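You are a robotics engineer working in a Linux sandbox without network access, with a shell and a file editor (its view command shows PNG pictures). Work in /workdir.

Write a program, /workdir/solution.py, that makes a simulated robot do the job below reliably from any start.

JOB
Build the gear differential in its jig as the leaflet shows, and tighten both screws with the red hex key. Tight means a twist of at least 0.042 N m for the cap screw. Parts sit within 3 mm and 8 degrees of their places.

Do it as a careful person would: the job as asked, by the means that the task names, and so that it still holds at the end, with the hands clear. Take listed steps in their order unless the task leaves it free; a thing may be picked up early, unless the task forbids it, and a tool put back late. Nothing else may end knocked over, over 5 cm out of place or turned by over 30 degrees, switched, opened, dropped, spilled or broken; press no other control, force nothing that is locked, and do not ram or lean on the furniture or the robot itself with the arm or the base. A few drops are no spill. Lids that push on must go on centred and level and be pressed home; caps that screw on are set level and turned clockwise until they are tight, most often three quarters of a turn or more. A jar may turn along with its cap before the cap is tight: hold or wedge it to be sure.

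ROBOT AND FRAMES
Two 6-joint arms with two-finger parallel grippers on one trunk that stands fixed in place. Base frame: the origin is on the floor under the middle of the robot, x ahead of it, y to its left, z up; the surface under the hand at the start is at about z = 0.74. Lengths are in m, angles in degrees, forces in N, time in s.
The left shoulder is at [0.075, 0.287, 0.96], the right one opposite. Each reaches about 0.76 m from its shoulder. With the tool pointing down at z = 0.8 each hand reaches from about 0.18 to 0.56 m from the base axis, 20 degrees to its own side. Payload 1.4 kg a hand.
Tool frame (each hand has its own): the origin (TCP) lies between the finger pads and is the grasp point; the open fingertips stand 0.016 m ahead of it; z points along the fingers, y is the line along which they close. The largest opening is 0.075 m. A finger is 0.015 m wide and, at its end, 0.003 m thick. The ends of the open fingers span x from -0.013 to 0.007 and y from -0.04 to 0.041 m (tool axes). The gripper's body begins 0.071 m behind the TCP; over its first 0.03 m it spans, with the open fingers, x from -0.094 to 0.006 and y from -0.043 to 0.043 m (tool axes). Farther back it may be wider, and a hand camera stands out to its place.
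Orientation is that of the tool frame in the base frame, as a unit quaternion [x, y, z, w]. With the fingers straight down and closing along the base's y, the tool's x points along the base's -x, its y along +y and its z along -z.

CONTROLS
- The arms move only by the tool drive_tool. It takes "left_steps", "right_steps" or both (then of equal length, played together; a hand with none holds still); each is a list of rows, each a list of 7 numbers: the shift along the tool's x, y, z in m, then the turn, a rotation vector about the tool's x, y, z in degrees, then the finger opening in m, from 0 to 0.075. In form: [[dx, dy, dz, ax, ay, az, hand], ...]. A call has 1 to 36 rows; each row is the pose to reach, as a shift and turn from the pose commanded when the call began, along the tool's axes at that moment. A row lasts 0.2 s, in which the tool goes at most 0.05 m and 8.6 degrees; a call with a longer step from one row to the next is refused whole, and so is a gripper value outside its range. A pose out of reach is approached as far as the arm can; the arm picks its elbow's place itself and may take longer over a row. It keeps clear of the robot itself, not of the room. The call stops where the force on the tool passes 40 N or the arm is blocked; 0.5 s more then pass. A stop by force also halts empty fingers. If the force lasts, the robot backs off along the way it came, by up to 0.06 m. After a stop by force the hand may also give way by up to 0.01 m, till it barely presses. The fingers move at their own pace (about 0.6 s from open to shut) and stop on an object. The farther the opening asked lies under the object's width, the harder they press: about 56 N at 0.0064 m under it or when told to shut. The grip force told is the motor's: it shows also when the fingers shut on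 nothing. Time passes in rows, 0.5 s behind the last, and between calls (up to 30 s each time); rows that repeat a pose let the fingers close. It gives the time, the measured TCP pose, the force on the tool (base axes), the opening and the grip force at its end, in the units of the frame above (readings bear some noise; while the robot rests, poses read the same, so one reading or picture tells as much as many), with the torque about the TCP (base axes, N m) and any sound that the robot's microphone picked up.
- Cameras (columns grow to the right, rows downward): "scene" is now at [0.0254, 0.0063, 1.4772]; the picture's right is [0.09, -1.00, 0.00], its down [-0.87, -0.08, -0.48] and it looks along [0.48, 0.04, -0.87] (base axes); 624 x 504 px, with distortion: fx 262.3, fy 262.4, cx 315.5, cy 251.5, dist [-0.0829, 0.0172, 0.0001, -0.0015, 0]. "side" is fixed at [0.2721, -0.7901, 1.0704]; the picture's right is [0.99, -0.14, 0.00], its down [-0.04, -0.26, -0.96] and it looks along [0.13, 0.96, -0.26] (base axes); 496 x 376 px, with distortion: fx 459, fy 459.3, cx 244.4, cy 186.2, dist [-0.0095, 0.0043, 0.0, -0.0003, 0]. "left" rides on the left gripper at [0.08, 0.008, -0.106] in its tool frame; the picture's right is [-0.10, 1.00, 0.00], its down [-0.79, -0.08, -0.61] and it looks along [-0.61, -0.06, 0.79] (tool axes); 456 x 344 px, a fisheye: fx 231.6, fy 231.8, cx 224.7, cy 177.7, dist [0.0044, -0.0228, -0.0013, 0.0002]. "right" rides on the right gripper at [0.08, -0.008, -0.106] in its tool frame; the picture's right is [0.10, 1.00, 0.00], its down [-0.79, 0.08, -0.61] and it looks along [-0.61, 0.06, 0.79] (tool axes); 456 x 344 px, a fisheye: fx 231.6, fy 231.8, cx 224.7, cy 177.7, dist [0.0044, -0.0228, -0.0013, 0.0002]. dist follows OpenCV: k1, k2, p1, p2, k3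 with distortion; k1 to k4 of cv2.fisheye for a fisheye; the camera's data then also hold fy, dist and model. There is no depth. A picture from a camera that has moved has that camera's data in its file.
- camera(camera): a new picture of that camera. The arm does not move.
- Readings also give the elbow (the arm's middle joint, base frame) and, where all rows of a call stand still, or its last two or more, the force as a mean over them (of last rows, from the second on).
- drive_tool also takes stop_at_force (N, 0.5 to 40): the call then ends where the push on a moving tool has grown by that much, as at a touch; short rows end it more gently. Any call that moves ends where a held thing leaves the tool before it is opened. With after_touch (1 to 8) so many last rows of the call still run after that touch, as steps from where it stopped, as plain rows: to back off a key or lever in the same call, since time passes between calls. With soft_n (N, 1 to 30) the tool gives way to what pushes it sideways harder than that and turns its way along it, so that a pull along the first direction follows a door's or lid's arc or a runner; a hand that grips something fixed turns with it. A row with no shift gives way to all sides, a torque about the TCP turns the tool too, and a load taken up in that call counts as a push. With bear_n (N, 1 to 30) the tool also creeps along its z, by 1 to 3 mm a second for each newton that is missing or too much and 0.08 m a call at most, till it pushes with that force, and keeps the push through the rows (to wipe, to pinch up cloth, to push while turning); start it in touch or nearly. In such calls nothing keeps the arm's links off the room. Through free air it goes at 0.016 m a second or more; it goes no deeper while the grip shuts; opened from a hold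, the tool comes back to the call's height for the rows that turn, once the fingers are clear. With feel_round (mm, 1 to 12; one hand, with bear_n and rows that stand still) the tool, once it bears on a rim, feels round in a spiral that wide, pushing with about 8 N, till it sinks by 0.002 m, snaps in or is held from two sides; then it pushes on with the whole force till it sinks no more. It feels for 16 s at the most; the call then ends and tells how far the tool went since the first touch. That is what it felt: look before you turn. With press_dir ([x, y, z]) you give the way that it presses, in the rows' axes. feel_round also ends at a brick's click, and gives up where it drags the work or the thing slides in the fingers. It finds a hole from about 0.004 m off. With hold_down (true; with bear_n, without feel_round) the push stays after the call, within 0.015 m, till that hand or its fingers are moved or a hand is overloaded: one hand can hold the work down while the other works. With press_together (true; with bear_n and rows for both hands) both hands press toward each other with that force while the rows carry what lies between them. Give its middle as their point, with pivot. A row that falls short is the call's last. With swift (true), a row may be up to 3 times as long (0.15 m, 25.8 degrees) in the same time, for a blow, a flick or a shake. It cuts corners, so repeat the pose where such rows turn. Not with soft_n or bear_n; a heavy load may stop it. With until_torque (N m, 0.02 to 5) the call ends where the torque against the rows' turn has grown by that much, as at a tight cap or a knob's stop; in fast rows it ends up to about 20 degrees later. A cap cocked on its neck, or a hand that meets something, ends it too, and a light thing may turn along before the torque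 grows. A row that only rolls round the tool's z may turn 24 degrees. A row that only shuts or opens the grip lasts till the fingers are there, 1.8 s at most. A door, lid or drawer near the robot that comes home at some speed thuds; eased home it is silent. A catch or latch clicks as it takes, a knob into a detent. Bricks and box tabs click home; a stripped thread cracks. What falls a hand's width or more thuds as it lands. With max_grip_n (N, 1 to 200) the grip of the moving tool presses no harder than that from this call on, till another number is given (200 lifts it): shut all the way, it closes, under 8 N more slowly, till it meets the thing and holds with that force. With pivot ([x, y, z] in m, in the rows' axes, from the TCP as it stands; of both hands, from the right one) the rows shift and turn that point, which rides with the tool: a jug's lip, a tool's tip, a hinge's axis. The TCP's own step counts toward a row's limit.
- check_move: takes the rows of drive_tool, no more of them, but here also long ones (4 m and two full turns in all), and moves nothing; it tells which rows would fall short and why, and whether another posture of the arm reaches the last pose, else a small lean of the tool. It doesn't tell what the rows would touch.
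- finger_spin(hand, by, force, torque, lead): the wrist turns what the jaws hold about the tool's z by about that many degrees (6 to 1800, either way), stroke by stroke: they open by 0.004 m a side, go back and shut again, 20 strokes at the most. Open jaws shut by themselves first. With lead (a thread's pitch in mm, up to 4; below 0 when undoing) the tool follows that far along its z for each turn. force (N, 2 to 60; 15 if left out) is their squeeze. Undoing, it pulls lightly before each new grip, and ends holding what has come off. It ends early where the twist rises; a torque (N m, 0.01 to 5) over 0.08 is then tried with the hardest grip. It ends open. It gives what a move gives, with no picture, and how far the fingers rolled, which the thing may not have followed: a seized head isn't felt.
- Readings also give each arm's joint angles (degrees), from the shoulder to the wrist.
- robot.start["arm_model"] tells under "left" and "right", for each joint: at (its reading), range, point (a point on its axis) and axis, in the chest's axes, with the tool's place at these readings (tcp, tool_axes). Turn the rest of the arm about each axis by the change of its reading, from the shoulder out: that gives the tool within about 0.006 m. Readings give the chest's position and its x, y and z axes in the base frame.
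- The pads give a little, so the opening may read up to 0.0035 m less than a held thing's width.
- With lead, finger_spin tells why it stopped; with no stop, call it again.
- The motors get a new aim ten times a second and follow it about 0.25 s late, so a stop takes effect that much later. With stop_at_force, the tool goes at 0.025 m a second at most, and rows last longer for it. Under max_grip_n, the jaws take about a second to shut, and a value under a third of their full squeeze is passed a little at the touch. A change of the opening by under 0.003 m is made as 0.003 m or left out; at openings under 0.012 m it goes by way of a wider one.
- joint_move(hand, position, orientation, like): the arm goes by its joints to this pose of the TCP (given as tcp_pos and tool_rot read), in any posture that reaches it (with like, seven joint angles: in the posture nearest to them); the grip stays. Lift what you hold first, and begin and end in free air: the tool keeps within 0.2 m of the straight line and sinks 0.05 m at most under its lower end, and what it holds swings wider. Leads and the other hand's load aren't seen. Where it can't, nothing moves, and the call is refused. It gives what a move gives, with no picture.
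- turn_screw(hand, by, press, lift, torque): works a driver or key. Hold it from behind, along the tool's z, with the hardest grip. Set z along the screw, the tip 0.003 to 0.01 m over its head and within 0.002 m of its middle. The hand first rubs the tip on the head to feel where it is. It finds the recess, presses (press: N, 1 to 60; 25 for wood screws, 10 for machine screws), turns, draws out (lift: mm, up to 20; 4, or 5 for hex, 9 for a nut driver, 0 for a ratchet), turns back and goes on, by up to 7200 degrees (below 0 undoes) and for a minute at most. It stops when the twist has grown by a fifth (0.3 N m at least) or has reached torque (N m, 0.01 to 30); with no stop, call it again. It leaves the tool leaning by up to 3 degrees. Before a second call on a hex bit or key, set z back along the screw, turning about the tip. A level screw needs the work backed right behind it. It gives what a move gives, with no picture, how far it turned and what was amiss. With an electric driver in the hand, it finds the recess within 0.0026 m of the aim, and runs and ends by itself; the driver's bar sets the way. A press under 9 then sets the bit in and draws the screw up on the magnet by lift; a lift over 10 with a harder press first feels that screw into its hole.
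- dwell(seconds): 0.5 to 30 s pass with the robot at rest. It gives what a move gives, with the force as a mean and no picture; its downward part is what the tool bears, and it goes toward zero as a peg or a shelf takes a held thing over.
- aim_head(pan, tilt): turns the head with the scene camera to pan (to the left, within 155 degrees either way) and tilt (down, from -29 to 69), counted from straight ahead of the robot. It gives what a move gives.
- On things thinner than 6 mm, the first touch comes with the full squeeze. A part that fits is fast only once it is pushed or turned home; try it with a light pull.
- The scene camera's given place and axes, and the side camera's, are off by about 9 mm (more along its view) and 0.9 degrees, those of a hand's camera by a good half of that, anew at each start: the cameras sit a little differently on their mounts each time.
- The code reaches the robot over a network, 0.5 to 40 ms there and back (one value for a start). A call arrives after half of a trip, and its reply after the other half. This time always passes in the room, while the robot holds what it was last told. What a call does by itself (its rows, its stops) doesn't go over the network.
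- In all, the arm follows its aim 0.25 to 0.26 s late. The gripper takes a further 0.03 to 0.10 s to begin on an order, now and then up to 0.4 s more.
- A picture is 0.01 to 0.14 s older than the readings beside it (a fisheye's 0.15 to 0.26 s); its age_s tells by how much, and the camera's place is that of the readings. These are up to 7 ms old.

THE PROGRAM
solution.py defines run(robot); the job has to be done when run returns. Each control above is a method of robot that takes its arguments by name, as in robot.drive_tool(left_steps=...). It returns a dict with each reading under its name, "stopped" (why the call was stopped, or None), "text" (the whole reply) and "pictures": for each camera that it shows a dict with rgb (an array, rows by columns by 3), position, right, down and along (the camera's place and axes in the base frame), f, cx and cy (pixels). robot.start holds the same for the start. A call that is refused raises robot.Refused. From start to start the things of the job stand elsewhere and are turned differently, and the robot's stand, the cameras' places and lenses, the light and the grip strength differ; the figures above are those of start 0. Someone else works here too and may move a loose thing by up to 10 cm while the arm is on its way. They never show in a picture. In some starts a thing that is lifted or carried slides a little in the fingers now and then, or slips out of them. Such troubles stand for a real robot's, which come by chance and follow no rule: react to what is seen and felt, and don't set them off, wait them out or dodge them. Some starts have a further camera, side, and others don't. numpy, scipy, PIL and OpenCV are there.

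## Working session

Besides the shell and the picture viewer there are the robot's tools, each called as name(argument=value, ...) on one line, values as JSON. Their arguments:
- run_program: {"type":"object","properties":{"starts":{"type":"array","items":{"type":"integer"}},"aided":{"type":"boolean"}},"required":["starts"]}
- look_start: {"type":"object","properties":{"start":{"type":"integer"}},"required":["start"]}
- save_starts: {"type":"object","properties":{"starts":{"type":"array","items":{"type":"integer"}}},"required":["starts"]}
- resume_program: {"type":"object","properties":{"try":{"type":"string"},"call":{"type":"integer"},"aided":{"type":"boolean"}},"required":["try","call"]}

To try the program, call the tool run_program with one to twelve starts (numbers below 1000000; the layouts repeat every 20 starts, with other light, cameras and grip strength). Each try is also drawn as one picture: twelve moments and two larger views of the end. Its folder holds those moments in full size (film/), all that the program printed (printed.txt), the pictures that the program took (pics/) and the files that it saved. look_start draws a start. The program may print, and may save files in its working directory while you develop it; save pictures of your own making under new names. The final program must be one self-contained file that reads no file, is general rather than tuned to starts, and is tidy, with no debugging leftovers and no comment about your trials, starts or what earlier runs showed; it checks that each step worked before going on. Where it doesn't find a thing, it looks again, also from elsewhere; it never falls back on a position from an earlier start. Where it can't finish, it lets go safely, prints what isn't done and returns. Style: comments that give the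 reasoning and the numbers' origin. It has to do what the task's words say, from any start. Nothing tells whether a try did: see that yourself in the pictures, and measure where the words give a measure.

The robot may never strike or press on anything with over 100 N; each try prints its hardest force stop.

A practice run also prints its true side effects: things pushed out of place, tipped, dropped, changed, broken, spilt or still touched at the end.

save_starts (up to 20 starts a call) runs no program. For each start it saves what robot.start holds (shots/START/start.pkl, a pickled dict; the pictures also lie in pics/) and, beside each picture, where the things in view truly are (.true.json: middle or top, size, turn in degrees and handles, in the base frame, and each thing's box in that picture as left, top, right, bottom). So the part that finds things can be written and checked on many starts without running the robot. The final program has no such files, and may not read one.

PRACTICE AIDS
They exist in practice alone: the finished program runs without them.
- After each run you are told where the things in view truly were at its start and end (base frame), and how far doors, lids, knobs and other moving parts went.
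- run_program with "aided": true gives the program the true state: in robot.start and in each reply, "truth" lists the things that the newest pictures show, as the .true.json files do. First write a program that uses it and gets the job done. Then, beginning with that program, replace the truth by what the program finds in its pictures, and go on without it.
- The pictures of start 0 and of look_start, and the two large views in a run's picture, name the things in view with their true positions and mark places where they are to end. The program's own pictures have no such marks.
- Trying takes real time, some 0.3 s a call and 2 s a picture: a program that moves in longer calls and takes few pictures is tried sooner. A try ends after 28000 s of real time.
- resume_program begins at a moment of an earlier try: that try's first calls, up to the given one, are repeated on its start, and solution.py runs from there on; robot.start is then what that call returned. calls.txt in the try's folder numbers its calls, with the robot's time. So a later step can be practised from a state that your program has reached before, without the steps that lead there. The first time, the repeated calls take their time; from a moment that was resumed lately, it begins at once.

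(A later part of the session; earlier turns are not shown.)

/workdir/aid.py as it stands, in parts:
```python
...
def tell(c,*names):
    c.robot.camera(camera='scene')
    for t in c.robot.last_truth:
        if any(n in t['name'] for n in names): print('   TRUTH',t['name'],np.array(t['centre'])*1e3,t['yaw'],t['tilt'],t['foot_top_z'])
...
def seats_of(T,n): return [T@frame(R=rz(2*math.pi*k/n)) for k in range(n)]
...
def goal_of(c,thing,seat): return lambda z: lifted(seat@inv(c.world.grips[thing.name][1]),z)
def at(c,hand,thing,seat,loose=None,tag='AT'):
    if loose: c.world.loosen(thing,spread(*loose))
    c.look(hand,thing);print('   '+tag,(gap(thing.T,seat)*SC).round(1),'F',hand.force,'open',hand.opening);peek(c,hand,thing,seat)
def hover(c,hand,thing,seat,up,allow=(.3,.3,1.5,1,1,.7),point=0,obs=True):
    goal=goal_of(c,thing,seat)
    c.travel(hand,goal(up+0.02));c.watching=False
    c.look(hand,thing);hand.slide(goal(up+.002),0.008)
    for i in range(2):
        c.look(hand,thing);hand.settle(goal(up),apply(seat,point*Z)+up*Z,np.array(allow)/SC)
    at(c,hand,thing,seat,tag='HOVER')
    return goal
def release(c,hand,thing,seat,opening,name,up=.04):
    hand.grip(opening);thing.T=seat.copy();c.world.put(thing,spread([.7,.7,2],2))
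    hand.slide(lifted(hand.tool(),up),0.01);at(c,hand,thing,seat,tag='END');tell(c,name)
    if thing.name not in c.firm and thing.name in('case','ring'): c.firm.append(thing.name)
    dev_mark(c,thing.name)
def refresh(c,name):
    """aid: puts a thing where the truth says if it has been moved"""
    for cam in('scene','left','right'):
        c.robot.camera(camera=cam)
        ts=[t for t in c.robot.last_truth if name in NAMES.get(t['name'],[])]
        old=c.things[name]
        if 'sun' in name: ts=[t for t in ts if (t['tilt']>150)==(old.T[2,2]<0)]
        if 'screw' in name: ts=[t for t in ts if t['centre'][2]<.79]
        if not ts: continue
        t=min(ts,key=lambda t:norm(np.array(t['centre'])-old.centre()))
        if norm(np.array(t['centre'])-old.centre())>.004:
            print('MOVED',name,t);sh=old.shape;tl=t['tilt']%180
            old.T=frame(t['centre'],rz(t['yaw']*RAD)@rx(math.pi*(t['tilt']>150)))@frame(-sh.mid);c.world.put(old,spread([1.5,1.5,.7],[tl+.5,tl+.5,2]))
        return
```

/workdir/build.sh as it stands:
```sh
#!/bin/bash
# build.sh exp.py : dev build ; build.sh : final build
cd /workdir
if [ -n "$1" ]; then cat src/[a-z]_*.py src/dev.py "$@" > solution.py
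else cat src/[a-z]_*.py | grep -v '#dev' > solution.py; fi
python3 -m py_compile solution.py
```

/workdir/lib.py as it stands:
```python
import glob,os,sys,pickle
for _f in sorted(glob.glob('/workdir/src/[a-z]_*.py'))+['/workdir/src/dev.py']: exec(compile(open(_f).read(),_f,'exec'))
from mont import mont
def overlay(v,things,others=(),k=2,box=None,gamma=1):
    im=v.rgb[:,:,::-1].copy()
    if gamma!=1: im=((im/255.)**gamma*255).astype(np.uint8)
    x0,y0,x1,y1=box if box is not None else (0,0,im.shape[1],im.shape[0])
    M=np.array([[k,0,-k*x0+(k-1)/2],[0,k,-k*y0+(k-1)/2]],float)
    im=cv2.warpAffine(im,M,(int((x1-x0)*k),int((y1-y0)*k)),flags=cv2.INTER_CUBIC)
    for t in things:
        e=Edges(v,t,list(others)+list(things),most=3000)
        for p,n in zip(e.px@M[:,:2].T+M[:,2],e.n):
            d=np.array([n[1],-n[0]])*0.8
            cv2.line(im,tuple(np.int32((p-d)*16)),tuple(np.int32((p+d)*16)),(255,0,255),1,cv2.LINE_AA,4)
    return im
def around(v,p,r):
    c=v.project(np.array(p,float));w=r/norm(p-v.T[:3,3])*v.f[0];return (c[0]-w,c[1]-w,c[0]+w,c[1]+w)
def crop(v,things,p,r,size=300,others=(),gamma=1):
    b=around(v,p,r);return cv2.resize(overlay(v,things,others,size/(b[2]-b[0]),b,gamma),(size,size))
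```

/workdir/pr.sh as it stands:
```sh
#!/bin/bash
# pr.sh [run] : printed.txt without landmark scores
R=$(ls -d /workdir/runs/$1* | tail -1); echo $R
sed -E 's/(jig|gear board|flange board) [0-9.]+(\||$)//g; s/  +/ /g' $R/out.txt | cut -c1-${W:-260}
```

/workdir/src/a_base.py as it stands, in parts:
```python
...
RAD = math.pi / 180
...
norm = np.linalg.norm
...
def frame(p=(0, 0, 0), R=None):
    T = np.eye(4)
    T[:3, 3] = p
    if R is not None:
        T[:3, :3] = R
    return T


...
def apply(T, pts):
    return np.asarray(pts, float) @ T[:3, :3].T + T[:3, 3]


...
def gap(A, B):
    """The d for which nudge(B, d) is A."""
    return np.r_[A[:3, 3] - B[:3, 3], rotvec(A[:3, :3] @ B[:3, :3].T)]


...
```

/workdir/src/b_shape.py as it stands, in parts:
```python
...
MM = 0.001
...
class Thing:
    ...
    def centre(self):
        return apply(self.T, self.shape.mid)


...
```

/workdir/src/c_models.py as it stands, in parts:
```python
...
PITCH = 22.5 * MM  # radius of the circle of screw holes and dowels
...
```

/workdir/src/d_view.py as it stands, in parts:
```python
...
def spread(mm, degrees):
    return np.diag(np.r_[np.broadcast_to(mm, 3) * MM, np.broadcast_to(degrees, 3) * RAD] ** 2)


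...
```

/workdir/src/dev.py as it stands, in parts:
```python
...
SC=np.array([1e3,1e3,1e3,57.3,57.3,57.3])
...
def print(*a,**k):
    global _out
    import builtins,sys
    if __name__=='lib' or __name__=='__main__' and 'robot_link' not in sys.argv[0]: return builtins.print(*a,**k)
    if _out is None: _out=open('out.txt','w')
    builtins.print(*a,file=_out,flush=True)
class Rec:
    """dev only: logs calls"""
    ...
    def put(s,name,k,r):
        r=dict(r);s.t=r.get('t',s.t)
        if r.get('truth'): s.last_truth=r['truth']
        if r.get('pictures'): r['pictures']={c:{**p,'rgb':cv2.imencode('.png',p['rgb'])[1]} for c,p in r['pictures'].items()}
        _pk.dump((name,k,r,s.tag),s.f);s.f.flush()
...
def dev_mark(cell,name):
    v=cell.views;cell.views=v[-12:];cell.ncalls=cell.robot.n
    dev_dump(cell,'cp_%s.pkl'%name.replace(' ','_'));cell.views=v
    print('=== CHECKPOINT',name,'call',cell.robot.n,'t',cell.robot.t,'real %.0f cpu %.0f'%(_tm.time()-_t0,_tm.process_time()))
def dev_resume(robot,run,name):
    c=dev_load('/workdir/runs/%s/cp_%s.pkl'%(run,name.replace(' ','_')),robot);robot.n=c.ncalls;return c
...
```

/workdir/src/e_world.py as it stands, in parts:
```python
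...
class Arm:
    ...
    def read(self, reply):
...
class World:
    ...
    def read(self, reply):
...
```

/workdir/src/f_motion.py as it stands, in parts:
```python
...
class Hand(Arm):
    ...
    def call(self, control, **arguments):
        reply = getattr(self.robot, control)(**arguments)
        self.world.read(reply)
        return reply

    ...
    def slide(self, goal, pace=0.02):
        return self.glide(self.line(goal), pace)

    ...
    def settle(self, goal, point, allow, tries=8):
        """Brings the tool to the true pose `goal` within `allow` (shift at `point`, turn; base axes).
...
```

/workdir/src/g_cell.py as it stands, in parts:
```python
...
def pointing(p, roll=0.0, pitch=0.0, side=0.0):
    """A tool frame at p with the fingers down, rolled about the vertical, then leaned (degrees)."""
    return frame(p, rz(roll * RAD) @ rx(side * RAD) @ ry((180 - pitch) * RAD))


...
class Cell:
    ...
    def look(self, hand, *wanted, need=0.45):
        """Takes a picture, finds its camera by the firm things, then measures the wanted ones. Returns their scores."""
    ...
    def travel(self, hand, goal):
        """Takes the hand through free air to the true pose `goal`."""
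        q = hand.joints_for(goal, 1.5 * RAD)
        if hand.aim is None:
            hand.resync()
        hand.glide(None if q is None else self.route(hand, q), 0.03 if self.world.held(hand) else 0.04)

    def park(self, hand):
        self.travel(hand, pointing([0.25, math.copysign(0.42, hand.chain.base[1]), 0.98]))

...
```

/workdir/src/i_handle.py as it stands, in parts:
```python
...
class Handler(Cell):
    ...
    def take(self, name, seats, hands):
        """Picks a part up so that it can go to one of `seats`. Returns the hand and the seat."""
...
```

resume_program(try="010_start1", call=73, aided=true)

```text
start 1: the program ran to its end; ended at 267 s after 135 calls; force stops 0; side effects: none; picture: runs/013_start1/film.png
truly, at the start (base frame, m): differential case middle [0.245, 0.128, 0.762], turned 81.0 degrees; sun gear middle [0.364, 0.384, 0.759], turned 28.0 degrees; planet cross middle [0.46, 0.142, 0.748], turned 54.0 degrees; sun gear middle [0.41, 0.285, 0.767], turned -90.0 degrees; gasket middle [0.29, -0.144, 0.758], turned -85.0 degrees; ring gear middle [0.461, -0.132, 0.75], turned 102.0 degrees; hub bearing middle [0.283, -0.215, 0.76], turned -85.0 degrees; drive cup middle [0.27, 0.192, 0.759], turned 57.0 degrees; cap screw middle [0.36, -0.135, 0.757], turned -175.0 degrees; cap screw middle [0.293, -0.259, 0.757], turned -130.0 degrees; red hex key middle [0.397, -0.229, 0.795], turned -85.0 degrees; flange board middle [0.339, -0.186, 0.762], turned -85.0 degrees; differential jig middle [0.355, 0.02, 0.761], turned -90.0 degrees; gear board middle [0.355, 0.23, 0.759], turned -90.0 degrees
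truly, at the end (base frame, m): differential case middle [0.355, 0.02, 0.791], turned 90.0 degrees; sun gear middle [0.344, 0.464, 0.75], turned 25.0 degrees; planet cross middle [0.354, 0.019, 0.8], turned 45.0 degrees; sun gear middle [0.354, 0.02, 0.823], turned -136.0 degrees; gasket middle [0.29, -0.144, 0.758], turned -85.0 degrees; ring gear middle [0.461, -0.132, 0.75], turned 102.0 degrees; hub bearing middle [0.283, -0.215, 0.76], turned -85.0 degrees; drive cup middle [0.27, 0.192, 0.759], turned 57.0 degrees; cap screw middle [0.293, -0.259, 0.757], turned -130.0 degrees; differential jig middle [0.355, 0.02, 0.761], turned -90.0 degrees; flange board middle [0.339, -0.186, 0.762], turned -85.0 degrees; gear board middle [0.355, 0.23, 0.759], turned -90.0 degrees; red hex key middle [0.397, -0.229, 0.795], turned -85.0 degrees; differential leaflet middle [0.681, 0.074, 0.873], turned -104.0 degrees; towel tray middle [0.275, -0.795, 0.755], turned -90.0 degrees
```

```bash
cd /workdir && ./pr.sh 013
```

```text
/workdir/runs/013_start1
 look 74 left case 0.65
plan lower sun left -1.07 [ 16. 33. 110. 36. 2. 3.] [-44. 45. 77. 57. 2. 1.] 0.044
 look 79 left lower sun 0.06 [-2.7 -0.3 -0. 0. -0.2 0.1] v2.9 m3
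 look 81 left lower sun 0.06 [-5.2 -0.6 -0.2 -0. -0.3 0.1] v3.3 m11
 settle 1 [-1.04 -1.24 1.48 -0.08 0.23 -0.22]
 look 84 left lower sun 0.03 [ 4.3 -0.7 0.5 0.1 0.3 -0.1] v3.5 m8
 settle 1 [ 0.26 -0.67 -0.58 0.01 0.06 -0.14]
 look 86 left lower sun 0.01 [ 2.9 -0.2 0.4 0. 0.1 -0. ] v3.5 m4
 settle 0 [ 0.51 -0.35 -0.45 0.04 0.06 -0.13]
gripped 0.0 [-0.4 0.3 0.5 -0. -0.1 0.1]
 look 89 left lower sun 0.04 [-1.2 -0.1 -0.5 0. -1.1 -0. ] v2.8 m2
in hand 0.0 [-0.3 -0.4 0.5 -0.1 0. 0.1]
 look 91 left case 0.68|lower sun 0.04 [ 0.7 -0.1 0.1 -0.3 0.8 -0. ] v2.8 m1
 look 93 left case 0.66|lower sun 0.07 [-1.2 1.9 -0.9 -2.6 -1.8 -0. ] v2.8 m8
 settle 5 [ 0.02 0.3 0.55 -0.15 -0.08 0.04]
 look 99 left case 0.71|lower sun 0.11 [-1. 1.3 -0.9 -1.7 -1.5 -0. ] v2.8 m5
 settle 1 [-0.02 -0.01 0.64 -0.19 -0.06 -0.39]
 look 101 left case 0.71|lower sun 0.09 [ 0. 2.1 -0.9 -2.3 -0.7 -0. ] v2.8 m7
 HOVER [ 0.1 0. 32.2 0.2 0. 0.4] F [-0.4 0.8 0.3] open 0.0
=== CHECKPOINT sun hover call 101 t 142.5 real 25 cpu 4
 look 103 left case 0.73|lower sun 0.09 [ 0.3 1.1 -0.8 -2.4 0.7 -0. ] v3.9 m2
 AT [-0.3 0.1 29.5 0.1 0. 0.3] F [-0.5 -0.3 -0.1] open 0.0
 look 105 left case 0.71|lower sun 0.10 [ 0.6 -0.1 0.3 0.4 0.9 0. ] v4.9 m0
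 AT [-0.2 -0. 23.3 0.1 0.1 0.2] F [ 0.4 0.4 -0.6] open 0.0
 look 108 left case 0.66|lower sun 0.01 [ 0. 0. -0.1 -0.1 0. -0. ] v1.9 m0
 END [0. 0. 0. 0. 0. 0.] F [ 0.9 -0.3 -0.5] open 0.036
 TRUTH sun gear [344. 464. 750.] 25.0 71 [0.726, 0.774]
 TRUTH sun gear [410. 285. 767.] -90.0 180 [0.748, 0.786]
=== CHECKPOINT lower sun call 109 t 151.4 real 32 cpu 5
plan cross left -1.65 [-23. 55. 72. 51. 2. 13.] [-44. 45. 77. 56. 2. 1.] 0.043800000000000006
 look 113 left cross 0.42 [-0. -1.4 -0.2 0.7 1.2 0.5] v2.8 m1
 look 115 left case 0.78|cross 0.37 [ 0.1 -1.6 -1.2 0.3 2.1 -0. ] v3.3 m2
 settle 2 [ 1.76 0.36 -0.66 -0.07 -0.19 -0.03]
 look 120 left case 0.77|cross 0.28 [-0.3 -0.3 -0.8 9.9 5.8 0.8] v3.6 m5
 settle 7 [-0.65 0.67 -1.38 0.33 0.17 0.06]
 look 129 left case 0.76|cross 0.29 [ 0.1 -1.7 -1.3 2.7 5.7 -0.1] v3.6 m3
 settle 7 [-0.58 1.11 -1.37 0.06 0.26 -0. ]
gripped 0.0266 [ 0.7 -0.5 1. 0.1 -0.3 0. ]
 look 140 left case 0.83|cross 0.53 [ 1.3 -0.9 -2. 1.2 2. 0.1] v2.5 m4
in hand 0.0266 [-0.7 0.1 1.7 0.4 2.4 -0.1]
 look 142 left case 0.61|cross 0.39 [ 0.3 -0.4 -1. 0.2 0.3 0. ] v0.5 m1
 look 144 left case 0.65|cross 0.38 [ 0.2 -0.3 -0.6 0.5 -0.1 -0.1] v0.5 m1
 settle 7 [-0.39 0.02 2.11 -0.13 -0.31 0.11]
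 look 153 left case 0.67|cross 0.37 [ 0.3 -0.4 -0.8 0.3 -0. -0.1] v0.5 m1
 settle 7 [ 0.02 -0.35 1.52 -0.24 -0.28 -0.07]
 look 162 left case 0.65|cross 0.36 [ 0.2 -0.3 -0.6 0.3 0.1 -0.2] v0.5 m1
 HOVER [ 0.5 0.5 10.2 0.3 0.2 0.3] F [ 0.8 -0.8 -0.3] open 0.0266
=== CHECKPOINT cross hover call 162 t 212.9 real 82 cpu 8
 look 164 left case 0.71|cross 0.37 [ 0.2 -0.4 -0.8 0.3 1.2 -1.1] v2.5 m1
 AT [-0.1 0.8 4.9 0.1 0.1 0.2] F [ 0.4 -0.2 0. ] open 0.0266
 look 167 left case 0.75|cross 0.47 [-1. 0.1 1.2 -0.8 -0.8 0.8] v1.8 m2
 END [-0.6 -0.3 0.3 -0.8 -0.8 0.7] F [ 0.7 0.4 -0.5] open 0.0356
 TRUTH planet cross [354. 19. 800.] 45.0 0 [0.793, 0.807]
=== CHECKPOINT cross call 168 t 219.8 real 88 cpu 9
plan upper sun left -0.02 [ -2. 38. 100. 41. 2. -2.] [-44. 44. 76. 59. 2. 1.] 0.024
 look 171 left upper sun 0.82 [-0.3 -0.4 -0.3 -0.4 -0.5 0. ] v2.7 m1
 look 173 left upper sun 0.75 [ 0.6 -0.1 -0.9 -0. 0.3 0. ] v0.8 m1
 settle 1 [ 0.77 0.08 0.91 -0.13 -0.04 0. ]
 look 176 left upper sun 0.70 [ 0.7 -0.1 -1.2 0.4 -0.1 -0. ] v0.8 m2
 settle 1 [-0.29 0.32 -0.03 0.07 0.04 0.05]
 look 178 left upper sun 0.62 [ 0.7 -0.2 -0.9 -0.1 0. -0. ] v0.7 m2
 settle 0 [-0.04 0.05 -0.24 0.03 0.07 -0.01]
gripped 0.0065 [-0.2 -0. 0.2 -0.1 -0.1 0. ]
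 look 181 left upper sun 0.71 [ 0.8 0. -1.3 -0.7 0.3 -0. ] v2.6 m1
in hand 0.0065 [-0.6 0.3 0.7 0.6 0.3 0. ]
 look 183 left case 0.66|upper sun 0.39 [ 0.1 -0. -0.1 -0.2 -0.1 -0. ] v0.8 m0
 look 185 left case 0.65|upper sun 0.32 [-0.4 0.6 1. -0.5 0.2 -0. ] v0.8 m1
 settle 7 [ 2.47 -1.08 -0.77 -0.57 -0.38 0.03]
 look 194 left case 0.69|upper sun 0.34 [-0.4 0.5 1. -0.4 -0.1 -0. ] v0.8 m1
 settle 7 [-0.24 -0.15 -0.41 0.12 -0.24 -0.34]
 look 202 left case 0.64|upper sun 0.34 [-0.5 0.7 1.3 -0.5 0.1 -0. ] v0.8 m2
 HOVER [-0.2 -0.4 6.4 -0.1 0.2 0.3] F [-0.1 0.4 0.1] open 0.0065
=== CHECKPOINT upper hover call 202 t 259.8 real 120 cpu 11
 look 204 left case 0.69|upper sun 0.35 [-0.3 0.8 0.2 -3.3 0.5 0. ] v2.7 m3
 AT [-0.2 -0.2 1.7 -0. 0.1 0.3] F [0.4 0.6 1.1] open 0.0065
 look 207 left case 0.72|upper sun 0.58 [-0.7 -0.1 -0.6 0.5 -0.1 0. ] v1.9 m1
 END [-0.6 -0.3 -0.8 0.5 -0.1 0. ] F [-0.9 0.7 -0.4] open 0.0194
 TRUTH sun gear [344. 464. 750.] 25.0 71 [0.726, 0.774]
 TRUTH sun gear [354. 20. 823.] -136.0 180 [0.804, 0.842]
=== CHECKPOINT upper sun call 208 t 266.6 real 126 cpu 11
```

```bash
cd /workdir && cat > exp7.py <<'E'
def run(robot):
    robot=Rec(robot);c=dev_resume(robot,'013_start1','upper sun');case=c.things['case']
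    C=lambda z:case.T@frame([0,0,z*MM])
    c.park(c.left);refresh(c,'gasket')
    hand,seat=c.take('gasket',seats_of(C(38.3),4),[c.right]);thing=c.things['gasket']
    goal=hover(c,hand,thing,seat,.0057+.003);c.seat=seat;dev_mark(c,'gasket hover')
    for z in(.005,.002):
        hand.slide(goal(z),0.003);at(c,hand,thing,seat,(1,2))
    release(c,hand,thing,seat,.066,'gasket')
    refresh(c,'ring')
    hand,seat=c.take('ring',seats_of(C(39.8),4),[c.right]);thing=c.things['ring']
    c.travel(hand,goal_of(c,thing,seat)(.06));c.look(hand,thing);hand.slide(goal_of(c,thing,seat)(.038));dev_mark(c,'ring high')
    goal=goal_of(c,thing,seat)
    for i in range(2):
        c.look(hand,thing);hand.settle(goal(.036),apply(seat,.036*Z),np.array((.3,.3,1.5,1,1,.7))/SC)
    at(c,hand,thing,seat,tag='HOVER');dev_mark(c,'ring hover')
    for z in(.028,.018,.008):
        hand.slide(goal(z),0.003);at(c,hand,thing,seat,(1,2))
    for i in range(2):
        c.look(hand,thing);hand.settle(goal(.007),apply(seat,.007*Z),np.array((.5,.5,1.5,1,1,.5))/SC,4)
    dev_mark(c,'ring low')
    for z in(.003,-.001):
        hand.slide(goal(z),0.003);at(c,hand,thing,seat,(1,2))
    release(c,hand,thing,seat,.03,'ring')
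E
./build.sh aid.py exp7.py
```

```text
(no output)
```

resume_program(try="013_start1", call=208, aided=true)

```text
start 1: the program ran to its end; ended at 370 s after 82 calls; force stops 0; side effects: none; picture: runs/014_start1/film.png
truly, at the start (base frame, m): differential case middle [0.245, 0.128, 0.762], turned 81.0 degrees; sun gear middle [0.364, 0.384, 0.759], turned 28.0 degrees; planet cross middle [0.46, 0.142, 0.748], turned 54.0 degrees; sun gear middle [0.41, 0.285, 0.767], turned -90.0 degrees; gasket middle [0.29, -0.144, 0.758], turned -85.0 degrees; ring gear middle [0.461, -0.132, 0.75], turned 102.0 degrees; hub bearing middle [0.283, -0.215, 0.76], turned -85.0 degrees; drive cup middle [0.27, 0.192, 0.759], turned 57.0 degrees; cap screw middle [0.36, -0.135, 0.757], turned -175.0 degrees; cap screw middle [0.293, -0.259, 0.757], turned -130.0 degrees; red hex key middle [0.397, -0.229, 0.795], turned -85.0 degrees; flange board middle [0.339, -0.186, 0.762], turned -85.0 degrees; differential jig middle [0.355, 0.02, 0.761], turned -90.0 degrees; gear board middle [0.355, 0.23, 0.759], turned -90.0 degrees
truly, at the end (base frame, m): differential case middle [0.355, 0.02, 0.791], turned 90.0 degrees; sun gear middle [0.344, 0.464, 0.75], turned 25.0 degrees; planet cross middle [0.354, 0.019, 0.8], turned 45.0 degrees; sun gear middle [0.354, 0.019, 0.823], turned -137.0 degrees; gasket middle [0.354, 0.02, 0.808], turned -90.0 degrees; ring gear middle [0.354, 0.019, 0.819], turned 90.0 degrees; hub bearing middle [0.283, -0.215, 0.76], turned -85.0 degrees; drive cup middle [0.27, 0.192, 0.759], turned 57.0 degrees; cap screw middle [0.36, -0.135, 0.757], turned -175.0 degrees; cap screw middle [0.293, -0.259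, 0.757], turned -130.0 degrees; differential jig middle [0.355, 0.02, 0.761], turned -90.0 degrees; flange board middle [0.339, -0.186, 0.762], turned -85.0 degrees; gear board middle [0.355, 0.23, 0.759], turned -90.0 degrees; red hex key middle [0.397, -0.229, 0.795], turned -85.0 degrees; differential leaflet middle [0.681, 0.074, 0.873], turned -104.0 degrees
```

```bash
cd /workdir && ./pr.sh 014
```

```text
/workdir/runs/014_start1
plan gasket right -1.66 [ 35. 28. 122. 30. -3. -14.] [46. 53. 65. 63. -3. 3.] 0.07020000000000001
 look 212 right gasket 0.66 [ 0.2 0.7 -1.1 0. 0.1 -0.6] v2.8 m1
 look 214 right gasket 0.69 [ 0.2 0.2 -0.6 -0.1 0.1 -0.3] v0.7 m1
 settle 1 [-0.51 -0.72 -0.05 -0.4 0.28 -0.06]
 look 217 right gasket 0.59 [-0. 0.1 -0. 0. 0.1 -0.1] v0.6 m0
 settle 6 [-0.04 0.27 -0.41 0.07 0.09 0.1 ]
 look 224 right gasket 0.54 [ 0.1 0.2 -0.2 -0. -0. 0. ] v0.6 m0
 settle 0 [ 0.2 0.08 -0.43 0.05 0.09 0.07]
gripped 0.0536 [-0.2 -0.1 0.4 -0.1 -0.1 -0.1]
 look 227 right gasket 0.72 [ 0.1 0.5 -0.4 -0.3 0.2 0.6] v2.7 m0
in hand 0.0536 [-0.6 0.1 0.6 -0. 0.3 -0.7]
 look 229 right case 0.52|gasket 0.64 [ 0.1 0.2 -0.4 0.1 -0.1 -0.1] v0.6 m0
 look 231 right case 0.30|gasket 0.60 [-0. 0. -0.1 0. -0.1 0. ] v0.5 m0
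 settle 3 [ 0.23 0.02 -0.54 0.35 0.45 -0.04]
 look 235 right case 0.27|gasket 0.60 [-0.1 -0.1 0.1 -0.1 0. 0. ] v0.5 m0
 settle 3 [-0.05 -0.11 -0.7 0.29 0.49 0.1 ]
 look 239 right case 0.31|gasket 0.59 [ 0. 0. -0.1 -0. -0. -0. ] v0.4 m0
 HOVER [ 0.1 0. 9.3 -0.3 -0.6 -0.1] F [ 0.6 0.4 -0.5] open 0.0536
=== CHECKPOINT gasket hover call 239 t 311.5 real 129 cpu 7
 look 241 right case 0.31|gasket 0.56 [-0. 0.1 -0. -0.2 -0.3 -0.5] v2.7 m0
 AT [ 0.6 0.1 4.7 -0.1 -0.5 -0.4] F [1.7 1.2 0.2] open 0.0536
 look 243 right case 0.27|gasket 0.57 [-0. -0. 0. 0. -0.1 0. ] v2.8 m0
 AT [ 0.7 1.1 4.4 0.3 -0.4 0.3] F [0.1 2.2 0.4] open 0.0536
 look 246 right case 0.47|gasket 0.61 [ 0. 1.2 -1.1 -0.5 0.8 0.2] v2.1 m2
 END [-0.2 0.8 -0.4 -0.5 0.8 0.2] F [-1. -1.2 -2. ] open 0.0655
 TRUTH gasket [354. 20. 808.] -90.0 0 [0.807, 0.808]
=== CHECKPOINT gasket call 247 t 320.6 real 138 cpu 8
plan ring right -0.72 [21. 58. 68. 55. -3. 10.] [42. 48. 69. 63. -3. 44.] 0.0354
 look 250 right case 0.60|ring 0.66 [-1. 0.7 -0.4 -0.2 0.5 -0.5] v2.8 m2
 look 252 right case 0.66|ring 0.62 [ 0.4 0.1 -0.3 -0.1 0.4 0.1] v0.7 m2
 settle 0 [-0.03 -0.15 -0.03 -0.11 0.42 -0.05]
 look 254 right ring 0.60 [ 0.1 -0.1 0.2 -0.1 0.2 0. ] v0.6 m2
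 settle 1 [ 0.42 0.49 -0.45 0.05 0.04 0.01]
 look 256 right ring 0.61 [ 0.2 -0.1 0. -0.1 0.2 -0.1] v0.6 m2
 settle 0 [ 0.66 0.28 -0.44 -0.01 0.14 -0.08]
gripped 0.0191 [-1. -0.2 0.5 -0. -0. 0.1]
 look 259 right case 0.70|ring 0.61 [ 0.2 0.1 -0.6 0. 0.4 -0.2] v2.7 m0
in hand 0.0191 [-1.2 -0. 0.8 -0.1 0.4 0.3]
 look 261 right ring 0.62 [ 0.1 0. -0.3 -0.1 0.2 0.1] v0.6 m0
=== CHECKPOINT ring high call 262 t 341.3 real 157 cpu 11
 look 263 right case 0.66|ring 0.63 [ 0.2 0. -0.3 -0. 0.2 0.1] v0.5 m0
 settle 4 [-0.22 -0.25 0.91 0.01 0.06 -0.41]
 look 268 right case 0.64|ring 0.64 [ 0.2 0. -0.3 -0. 0.1 0. ] v0.4 m0
 settle 0 [-0.3 0.06 0.81 0.07 0.05 -0.37]
 look 269 right case 0.66|ring 0.64 [ 0.2 0. -0.3 -0. 0.1 0. ] v0.4 m0
 HOVER [ 0.3 -0.1 35.1 -0.1 -0. 0.4] F [ 0.2 -0.4 0.5] open 0.0191
=== CHECKPOINT ring hover call 269 t 346.2 real 164 cpu 12
 look 271 right case 0.65|ring 0.64 [ 0.3 0.1 -0.2 -0.1 -0.5 0.5] v2.7 m0
 AT [ 0.4 0. 25.9 -0.1 -0.5 0.3] F [ 1.4 0.5 -1.4] open 0.0191
 look 273 right case 0.76|ring 0.57 [-0.3 -0.1 0.2 0.2 0.8 0.5] v2.7 m0
 AT [-1.2 0.1 12.6 -0.1 0.9 0.7] F [-0.4 0. -1. ] open 0.0191
 look 275 right case 0.81|ring 0.66 [-0. 0.1 0.2 0.2 -0.4 0.2] v2.8 m0
 AT [-0.3 -0.7 5.8 -0.1 -0.2 0.3] F [-0.6 -0.8 -1.6] open 0.0191
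 look 276 right case 0.82|ring 0.65 [-0.2 0. 0.2 -0.4 0.2 0.1] v0.6 m1
 settle 3 [ 0.69 0.21 1.07 0.25 -0.07 -0.03]
 look 281 right case 0.81|ring 0.64 [-0. 0. -0. -0.1 0.1 -0.1] v0.5 m0
 settle 1 [ 0.06 -0.21 0.8 -0.03 -0.17 -0.08]
=== CHECKPOINT ring low call 282 t 360.6 real 183 cpu 13
 look 284 right case 0.84|ring 0.62 [ 0.2 0.2 -0.3 -0.5 0.1 -0.4] v2.7 m0
 AT [-0.3 -0.1 3. -0.7 0.1 -0.3] F [ 0.3 -0.3 -0.5] open 0.0191
 look 286 right case 0.81|ring 0.61 [ 0.3 -0. 0.1 -0.5 0.7 0.3] v2.8 m0
 AT [-0.2 -0.2 -0. -0.6 0.5 0.4] F [1.5 1.7 2.5] open 0.0191
 look 289 right case 0.75|ring 0.68 [ 0.2 0. -1. -0.4 3.9 0.4] v2.1 m4
 END [-0.6 -0.1 -0.7 -0.4 3.8 0.4] F [-0.4 0. -1.1] open 0.0299
 TRUTH ring gear [354. 19. 819.] 90.0 0 [0.808, 0.829]
 TRUTH hub bearing [ 283. -215. 760.] -85.0 0 [0.756, 0.764]
=== CHECKPOINT ring call 290 t 369.7 real 195 cpu 14
```

```bash
cd /workdir && python3 show.py 014 229 246 252 289 -r 42 -b -s 380 -c 4
```

```text
[229, 246, 252, 289]
```

View /workdir/view/a.png

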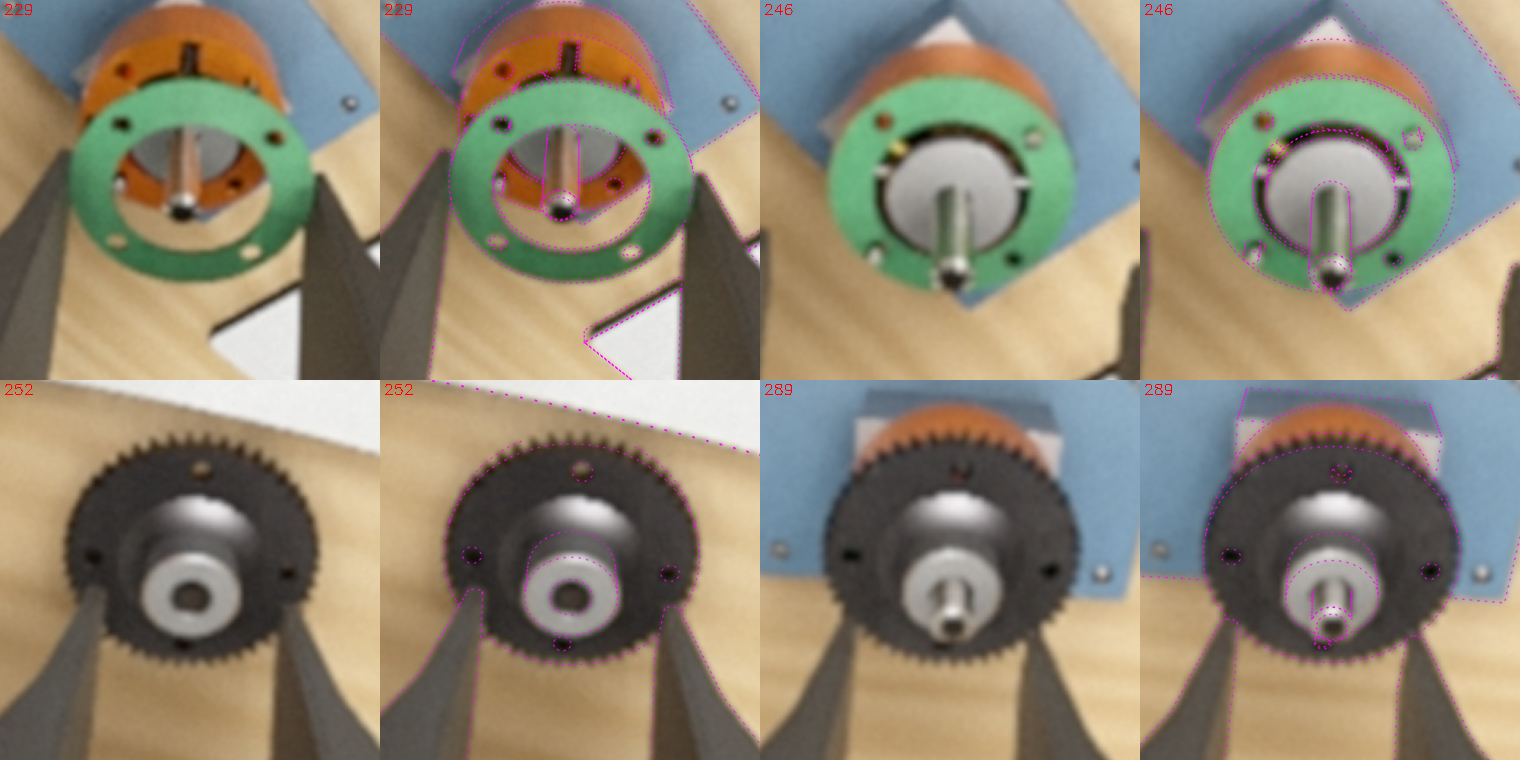

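```bash
cd /workdir && cat > exp8.py <<'E'
def run(robot):
    robot=Rec(robot);c=dev_resume(robot,'014_start1','ring');case=c.things['case']
    C=lambda z,x=0:case.T@frame([x,0,z*MM])
    ring=c.things['ring'];ring.T=C(39.8);c.world.put(ring,spread(.2,.2))
    for name,s in(('first screw',1),('second screw',-1)):
        c.travel(c.right,pointing([.3,-.2,.9]));refresh(c,name)
        hand,seat=c.take(name,seats_of(C(33+5.3,s*PITCH),12),[c.right]);thing=c.things[name]
        dev_mark(c,name+' held')
        goal=hover(c,hand,thing,seat,.0087+.002);c.seat=seat;dev_mark(c,name+' hover')
        for z in(.006,.002,-.001):
            hand.slide(goal(z),0.003);at(c,hand,thing,seat,(1,2))
        release(c,hand,thing,seat,.014,'screw')
E
./build.sh aid.py exp8.py
```

```text
(no output)
```

resume_program(try="014_start1", call=290, aided=true)

```text
start 1: the program crashed; ended at 373 s after 2 calls; force stops 0; side effects: none; picture: runs/015_start1/film.png
truly, at the start (base frame, m): differential case middle [0.245, 0.128, 0.762], turned 81.0 degrees; sun gear middle [0.364, 0.384, 0.759], turned 28.0 degrees; planet cross middle [0.46, 0.142, 0.748], turned 54.0 degrees; sun gear middle [0.41, 0.285, 0.767], turned -90.0 degrees; gasket middle [0.29, -0.144, 0.758], turned -85.0 degrees; ring gear middle [0.461, -0.132, 0.75], turned 102.0 degrees; hub bearing middle [0.283, -0.215, 0.76], turned -85.0 degrees; drive cup middle [0.27, 0.192, 0.759], turned 57.0 degrees; cap screw middle [0.36, -0.135, 0.757], turned -175.0 degrees; cap screw middle [0.293, -0.259, 0.757], turned -130.0 degrees; red hex key middle [0.397, -0.229, 0.795], turned -85.0 degrees; flange board middle [0.339, -0.186, 0.762], turned -85.0 degrees; differential jig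 middle [0.355, 0.02, 0.761], turned -90.0 degrees; gear board middle [0.355, 0.23, 0.759], turned -90.0 degrees
truly, at the end (base frame, m): differential case middle [0.355, 0.02, 0.791], turned 90.0 degrees; sun gear middle [0.344, 0.464, 0.75], turned 25.0 degrees; planet cross middle [0.354, 0.019, 0.8], turned 45.0 degrees; sun gear middle [0.354, 0.019, 0.823], turned -137.0 degrees; gasket middle [0.354, 0.02, 0.808], turned -90.0 degrees; ring gear middle [0.354, 0.019, 0.819], turned 90.0 degrees; hub bearing middle [0.283, -0.215, 0.76], turned -85.0 degrees; drive cup middle [0.27, 0.192, 0.759], turned 57.0 degrees; cap screw middle [0.293, -0.259, 0.757], turned -130.0 degrees; red hex key middle [0.397, -0.229, 0.795], turned -85.0 degrees; flange board middle [0.339, -0.186, 0.762], turned -85.0 degrees; differential jig middle [0.355, 0.02, 0.761], turned -90.0 degrees; gear board middle [0.355, 0.23, 0.759], turned -90.0 degrees
Traceback (most recent call last):
  File "solution.py", line 1411, in run
    hand,seat=c.take(name,seats_of(C(33+5.3,s*PITCH),12),[c.right]);thing=c.things[name]
              ~~~~~~^^^^^^^^^^^^^^^^^^^^^^^^^^^^^^^^^^^^^^^^^^^^^^^
  File "solution.py", line 1234, in take
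    raise Trouble(f"no grip on the {name}")
<run_path>.Trouble: no grip on the first screw
```

```bash
cd /workdir && ./pr.sh 015
```

```text
/workdir/runs/015_start1
MOVED first screw {'name': 'cap screw', 'centre': [0.293, -0.259, 0.757], 'size': [0.007, 0.007, 0.018], 'yaw': -130.0, 'tilt': 0, 'foot_top_z': [0.748, 0.766]}
```

```bash
cd /workdir && python3 - <<'E'
s=open('aid.py').read()
s=s.replace("if 'screw' in name: ts=[t for t in ts if t['centre'][2]<.79]","if 'screw' in name: ts=[t for t in ts if t['centre'][2]<.79 and not any(norm(o.centre()-t['centre'])<.004 for o in c.things.values() if o is not old)]")
open('aid.py','w').write(s)
E
./build.sh aid.py exp8.py
```

```text
(no output)
```

resume_program(try="014_start1", call=290, aided=true)

```text
start 1: the program ran to its end; ended at 471 s after 77 calls; force stops 0; side effects: none; picture: runs/016_start1/film.png
truly, at the start (base frame, m): differential case middle [0.245, 0.128, 0.762], turned 81.0 degrees; sun gear middle [0.364, 0.384, 0.759], turned 28.0 degrees; planet cross middle [0.46, 0.142, 0.748], turned 54.0 degrees; sun gear middle [0.41, 0.285, 0.767], turned -90.0 degrees; gasket middle [0.29, -0.144, 0.758], turned -85.0 degrees; ring gear middle [0.461, -0.132, 0.75], turned 102.0 degrees; hub bearing middle [0.283, -0.215, 0.76], turned -85.0 degrees; drive cup middle [0.27, 0.192, 0.759], turned 57.0 degrees; cap screw middle [0.36, -0.135, 0.757], turned -175.0 degrees; cap screw middle [0.293, -0.259, 0.757], turned -130.0 degrees; red hex key middle [0.397, -0.229, 0.795], turned -85.0 degrees; flange board middle [0.339, -0.186, 0.762], turned -85.0 degrees; differential jig middle [0.355, 0.02, 0.761], turned -90.0 degrees; gear board middle [0.355, 0.23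, 0.759], turned -90.0 degrees
truly, at the end (base frame, m): differential case middle [0.355, 0.02, 0.791], turned 90.0 degrees; sun gear middle [0.344, 0.464, 0.75], turned 25.0 degrees; sun gear middle [0.354, 0.019, 0.823], turned -137.0 degrees; ring gear middle [0.354, 0.02, 0.819], turned 90.0 degrees; hub bearing middle [0.283, -0.215, 0.76], turned -85.0 degrees; drive cup middle [0.27, 0.192, 0.759], turned 57.0 degrees; cap screw middle [0.359, 0.111, 0.743], turned -14.0 degrees; cap screw middle [0.347, -0.005, 0.818], turned -75.0 degrees; differential jig middle [0.355, 0.02, 0.761], turned -90.0 degrees; flange board middle [0.339, -0.186, 0.762], turned -85.0 degrees; red hex key middle [0.397, -0.229, 0.795], turned -85.0 degrees; gear board middle [0.355, 0.23, 0.759], turned -90.0 degrees; differential leaflet middle [0.681, 0.074, 0.873], turned -104.0 degrees
```

```bash
cd /workdir && ./pr.sh 016
```

```text
/workdir/runs/016_start1
plan first screw right -0.8 [ 32. 37. 105. 38. -3. -32.] [ 52. 54. 59. 67. -3. -36.] 0.022600000000000002
 look 294 right first screw 0.68 [ 0.3 2.2 -4.5 0.2 0.4 0. ] v2.6 m1
 look 296 right first screw 0.70 [ 0.3 1.4 -2.5 0. -0.2 -0. ] v0.7 m1
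 settle 0 [ 0.02 -0.29 1.29 -0.12 -0.26 0.01]
 look 298 right first screw 0.55 [ 0.4 1.3 -2.2 0.2 0. 0. ] v0.6 m2
 settle 2 [ 0.24 0.1 -0.15 -0.15 0.38 0.04]
 look 301 right first screw 0.69 [ 0.6 1.4 -2.4 0.1 -0. -0. ] v0.5 m1
 settle 0 [ 0.39 0.01 -0.3 -0.16 0.37 -0.03]
gripped 0.0054 [-0.5 -0. 0.3 0.2 -0.3 0.1]
 look 304 right first screw 0.46 [ 0.9 0.9 -0.8 1.3 -1.5 0. ] v2.3 m2
in hand 0.0054 [-0.2 -0.7 0.2 0.5 -1.2 0.1]
=== CHECKPOINT first screw held call 304 t 388.8 real 16 cpu 2
 look 306 right ring 0.60|case 0.33|first screw 0.45 [-0.1 0.6 -0.8 1.3 -0. -0. ] v0.8 m1
 look 308 right ring 0.55|case 0.23|first screw 0.28 [ 0. 0.4 -0.7 0.1 0.2 -0. ] v0.6 m0
 settle 2 [-0.01 -0.26 -0.93 -0.12 -0.07 -0.11]
 look 311 right ring 0.57|case 0.18|first screw 0.40 [-0. 0.4 -0.8 0.3 -0. -0. ] v0.6 m0
 settle 0 [-0.22 0.13 -0.78 -0.13 -0.01 -0.12]
 look 312 right ring 0.57|case 0.19|first screw 0.37 [-0. 0.4 -0.7 0.3 0.2 -0. ] v0.6 m0
 HOVER [ 0.2 -0.2 11.5 0.1 -0. 0.1] F [0.9 0.8 1.4] open 0.0054
=== CHECKPOINT first screw hover call 312 t 398.1 real 28 cpu 4
 look 314 right ring 0.56|case 0.19|first screw 0.32 [-0.9 2.4 3.1 -3.3 0.7 -0. ] v2.4 m16
 AT [-1.1 -1.8 7.4 -0.2 0.1 -0.1] F [ 0.2 -1.5 1.9] open 0.0054
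 look 316 right ring 0.55|case 0.17|first screw 0.42 [-0.7 3.3 2.4 -2.7 3. -0.1] v3.3 m10
 AT [-1.1 -1.6 7.1 -0.1 0.1 -0.1] F [-1.1 -1.2 3.3] open 0.0054
 look 318 right ring 0.55|case 0.12|first screw 0.42 [-1. 3.2 2.9 -2.1 2.5 -0. ] v4.1 m7
 AT [-1.2 -1.4 6.9 -0.1 0. -0.1] F [0.7 1.2 5.9] open 0.0054
 look 321 right ring 0.59|case 0.36|first screw 0.53 [ 0.2 0.1 -0.9 -0. 0.4 -0. ] v1.8 m0
 END [ 0.2 -0.1 -0.5 -0. 0.3 -0. ] F [-0.3 1.2 0.4] open 0.0144
 TRUTH cap screw [359. 111. 743.] -14.0 83 [0.737, 0.748]
 TRUTH cap screw [ 293. -259. 757.] -130.0 0 [0.748, 0.766]
=== CHECKPOINT first screw call 322 t 409.6 real 50 cpu 5
plan second screw right -1.89 [ -2. 16. 139. 25. -3. 70.] [40. 45. 76. 59. -3. 42.] 0.022600000000000002
 look 326 right second screw 0.73 [ 0.7 -1.2 -5.7 -0.3 0.2 -0. ] v2.6 m2
 look 328 right second screw 0.63 [ 0.6 -1.2 -2.2 -0.2 0.4 -0. ] v0.8 m1
 settle 0 [ 0.89 0.62 3.2 -0.07 -0.28 -0.05]
 look 330 right second screw 0.74 [ 0.6 -1.2 -1.8 -0.1 0.7 0. ] v0.7 m1
 settle 2 [ 0.45 0.51 0.13 -0.04 -0.09 0.12]
 look 333 right second screw 0.63 [ 0.6 -1.3 -2.2 -0.1 -0. 0. ] v0.6 m1
 settle 0 [ 0.38 0.13 -0.14 -0.07 -0.08 0.11]
gripped 0.0054 [-0.3 0.1 0.1 0. 0.1 -0.1]
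 look 336 right second screw 0.49 [ 0.1 -1.3 -1.3 -2.8 -0.6 0. ] v2.3 m2
in hand 0.0054 [ 0.3 -0. 0.2 0.2 -2.4 -0.1]
=== CHECKPOINT second screw held call 336 t 432.6 real 68 cpu 9
 look 338 right ring 0.53|case 0.68|second screw 0.27 [ 0.5 0. -0.9 -0.3 -0. 0. ] v0.7 m0
 look 340 right ring 0.49|case 0.64|second screw 0.30 [ 0.1 -0. -0.3 -0.4 -0.2 0. ] v0.7 m0
 settle 7 [ 0.2 -0.15 -0.19 -0.99 0.43 0. ]
 look 348 right ring 0.51|case 0.69|second screw 0.27 [-0.2 -0.1 0.3 -0.4 -0.2 0. ] v0.8 m0
 settle 7 [ 0.34 0.16 0.57 -0.47 0.76 0.66]
 look 357 right ring 0.53|case 0.70|second screw 0.31 [ 0.1 -0. -0.3 -0.3 -0.2 0. ] v0.7 m0
 HOVER [ 0.4 -1.2 10.2 0.5 -0.8 -0.4] F [-0.6 -0.5 1.4] open 0.0054
=== CHECKPOINT second screw hover call 357 t 459.2 real 95 cpu 11
 look 359 right ring 0.52|case 0.66|second screw 0.56 [-1.2 -3. 1.4 -1.1 0.4 0. ] v2.4 m9
 AT [-0.8 -4.6 8.2 -0.5 0. 0.2] F [-2. -2.9 -0.2] open 0.0054
 look 361 right ring 0.53|case 0.66|second screw 0.44 [-0.3 -0.1 0. 0.6 0.4 0. ] v2.5 m0
 AT [ 0.9 -2.1 8.1 -0.2 -0.4 -0. ] F [ 0.4 -0.8 3.1] open 0.0054
 look 363 right ring 0.54|case 0.68|second screw 0.43 [-2.6 -0.9 -1.5 0.7 -1.8 -0. ] v3.3 m5
 AT [ 0.8 -1.9 8. -0.1 -0.4 0. ] F [-0.1 -1.2 4.6] open 0.0054
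 look 366 right ring 0.52|case 0.62|second screw 0.05 [-0.2 0. -0.3 -0.1 -0.2 0. ] v1.7 m0
 END [0. 0. 0. 0. 0. 0.] F [ 2.3 1.1 -0.2] open 0.0144
 TRUTH cap screw [359. 111. 743.] -14.0 83 [0.737, 0.748]
 TRUTH cap screw [347. -5. 818.] -75.0 82 [0.813, 0.823]
=== CHECKPOINT second screw call 367 t 471.1 real 118 cpu 12
```

```bash
cd /workdir && python3 show.py 016 301 304 312 318 336 357 -r 22 -b -s 380 -c 4
```

```text
[301, 304, 312, 318, 336, 357]
```

View /workdir/view/a.png

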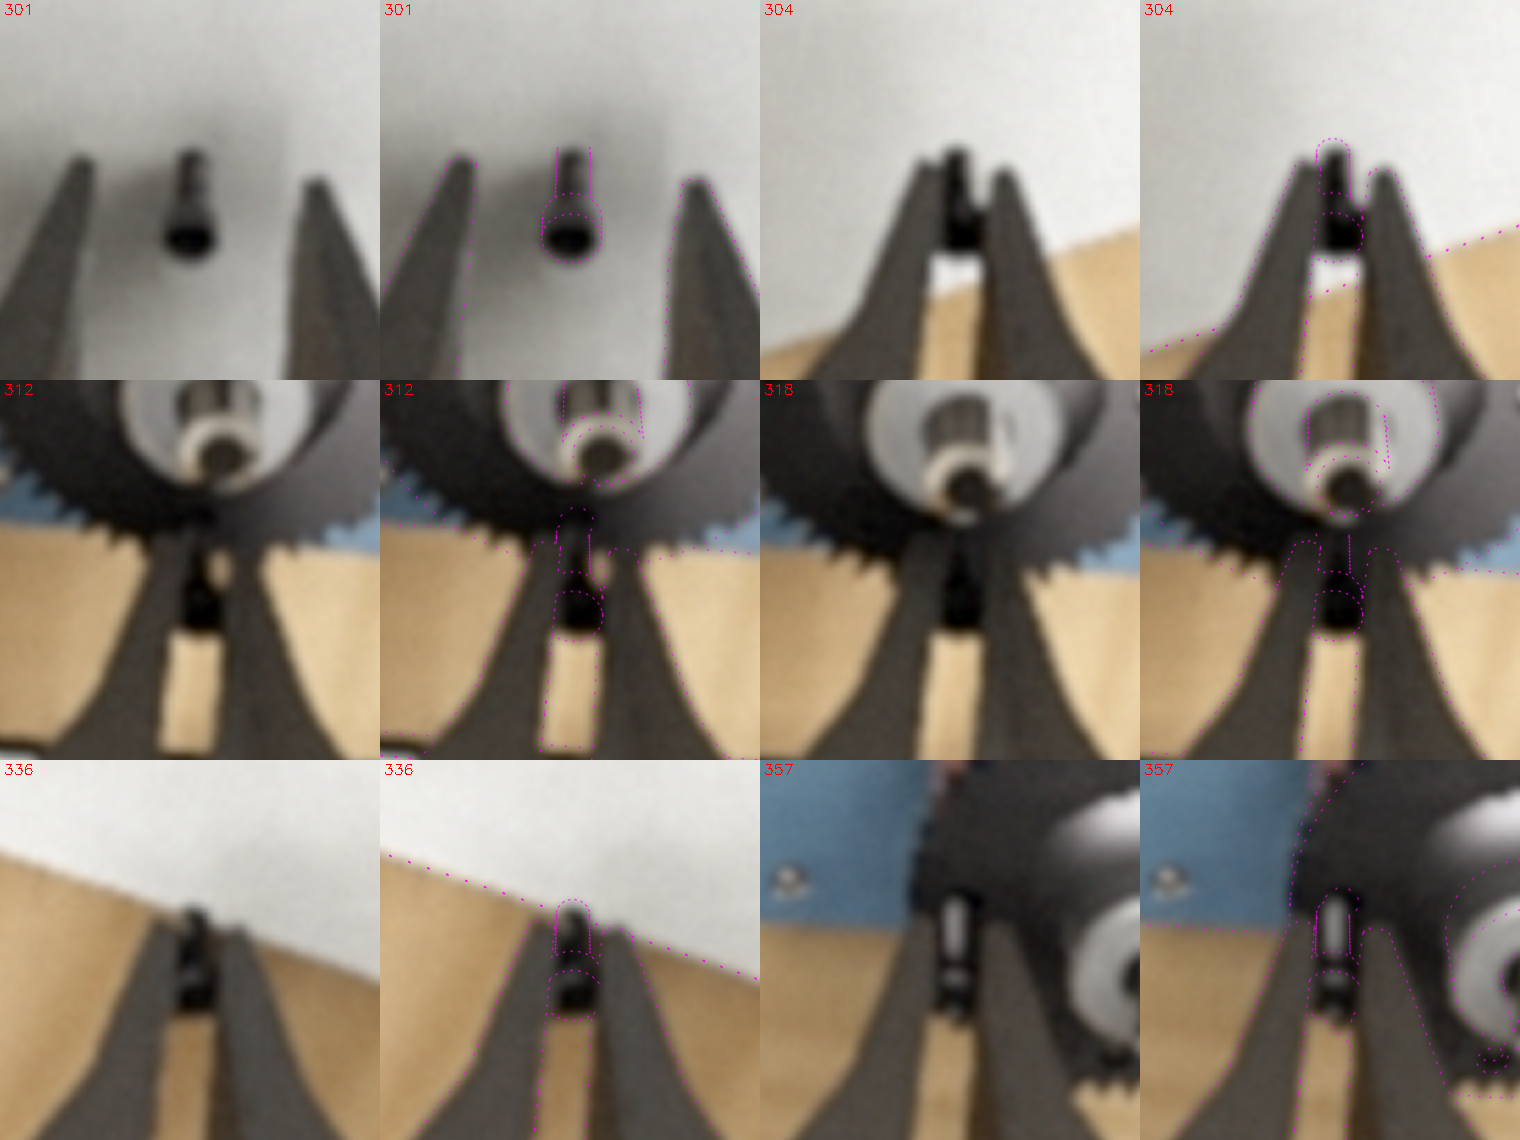

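```bash
cd /workdir && cat > exp9.py <<'E'
def run(robot):
    robot=Rec(robot);c=dev_resume(robot,'016_start1','first screw hover');case=c.things['case']
    hand=c.right;thing=c.things['first screw'];seat=c.seat
    hand.slide(goal_of(c,thing,seat)(.008),0.003);at(c,hand,thing,seat)
    r=hand.call('drive_tool',right_steps=[[0,0,0,0,0,0,0]]*10,bear_n=6,feel_round=3);hand.aim=None
    print(r['text']);print('   POS',(gap(thing.T,seat)*SC).round(1));at(c,hand,thing,seat,(1,2))
    dev_mark(c,'felt')
    r=hand.call('finger_spin',hand='right',by=720,lead=.7,force=15,torque=0.03);print(r['text'])
    print('   POS',(gap(thing.T,seat)*SC).round(1),hand.q/RAD,hand.opening)
    c.look(hand);tell(c,'screw')
    for cam in('right',):
        robot.camera(camera=cam);print([t for t in robot.last_truth if 'screw' in t['name']])
    dev_mark(c,'spun')
E
./build.sh aid.py exp9.py
```

```text
(no output)
```

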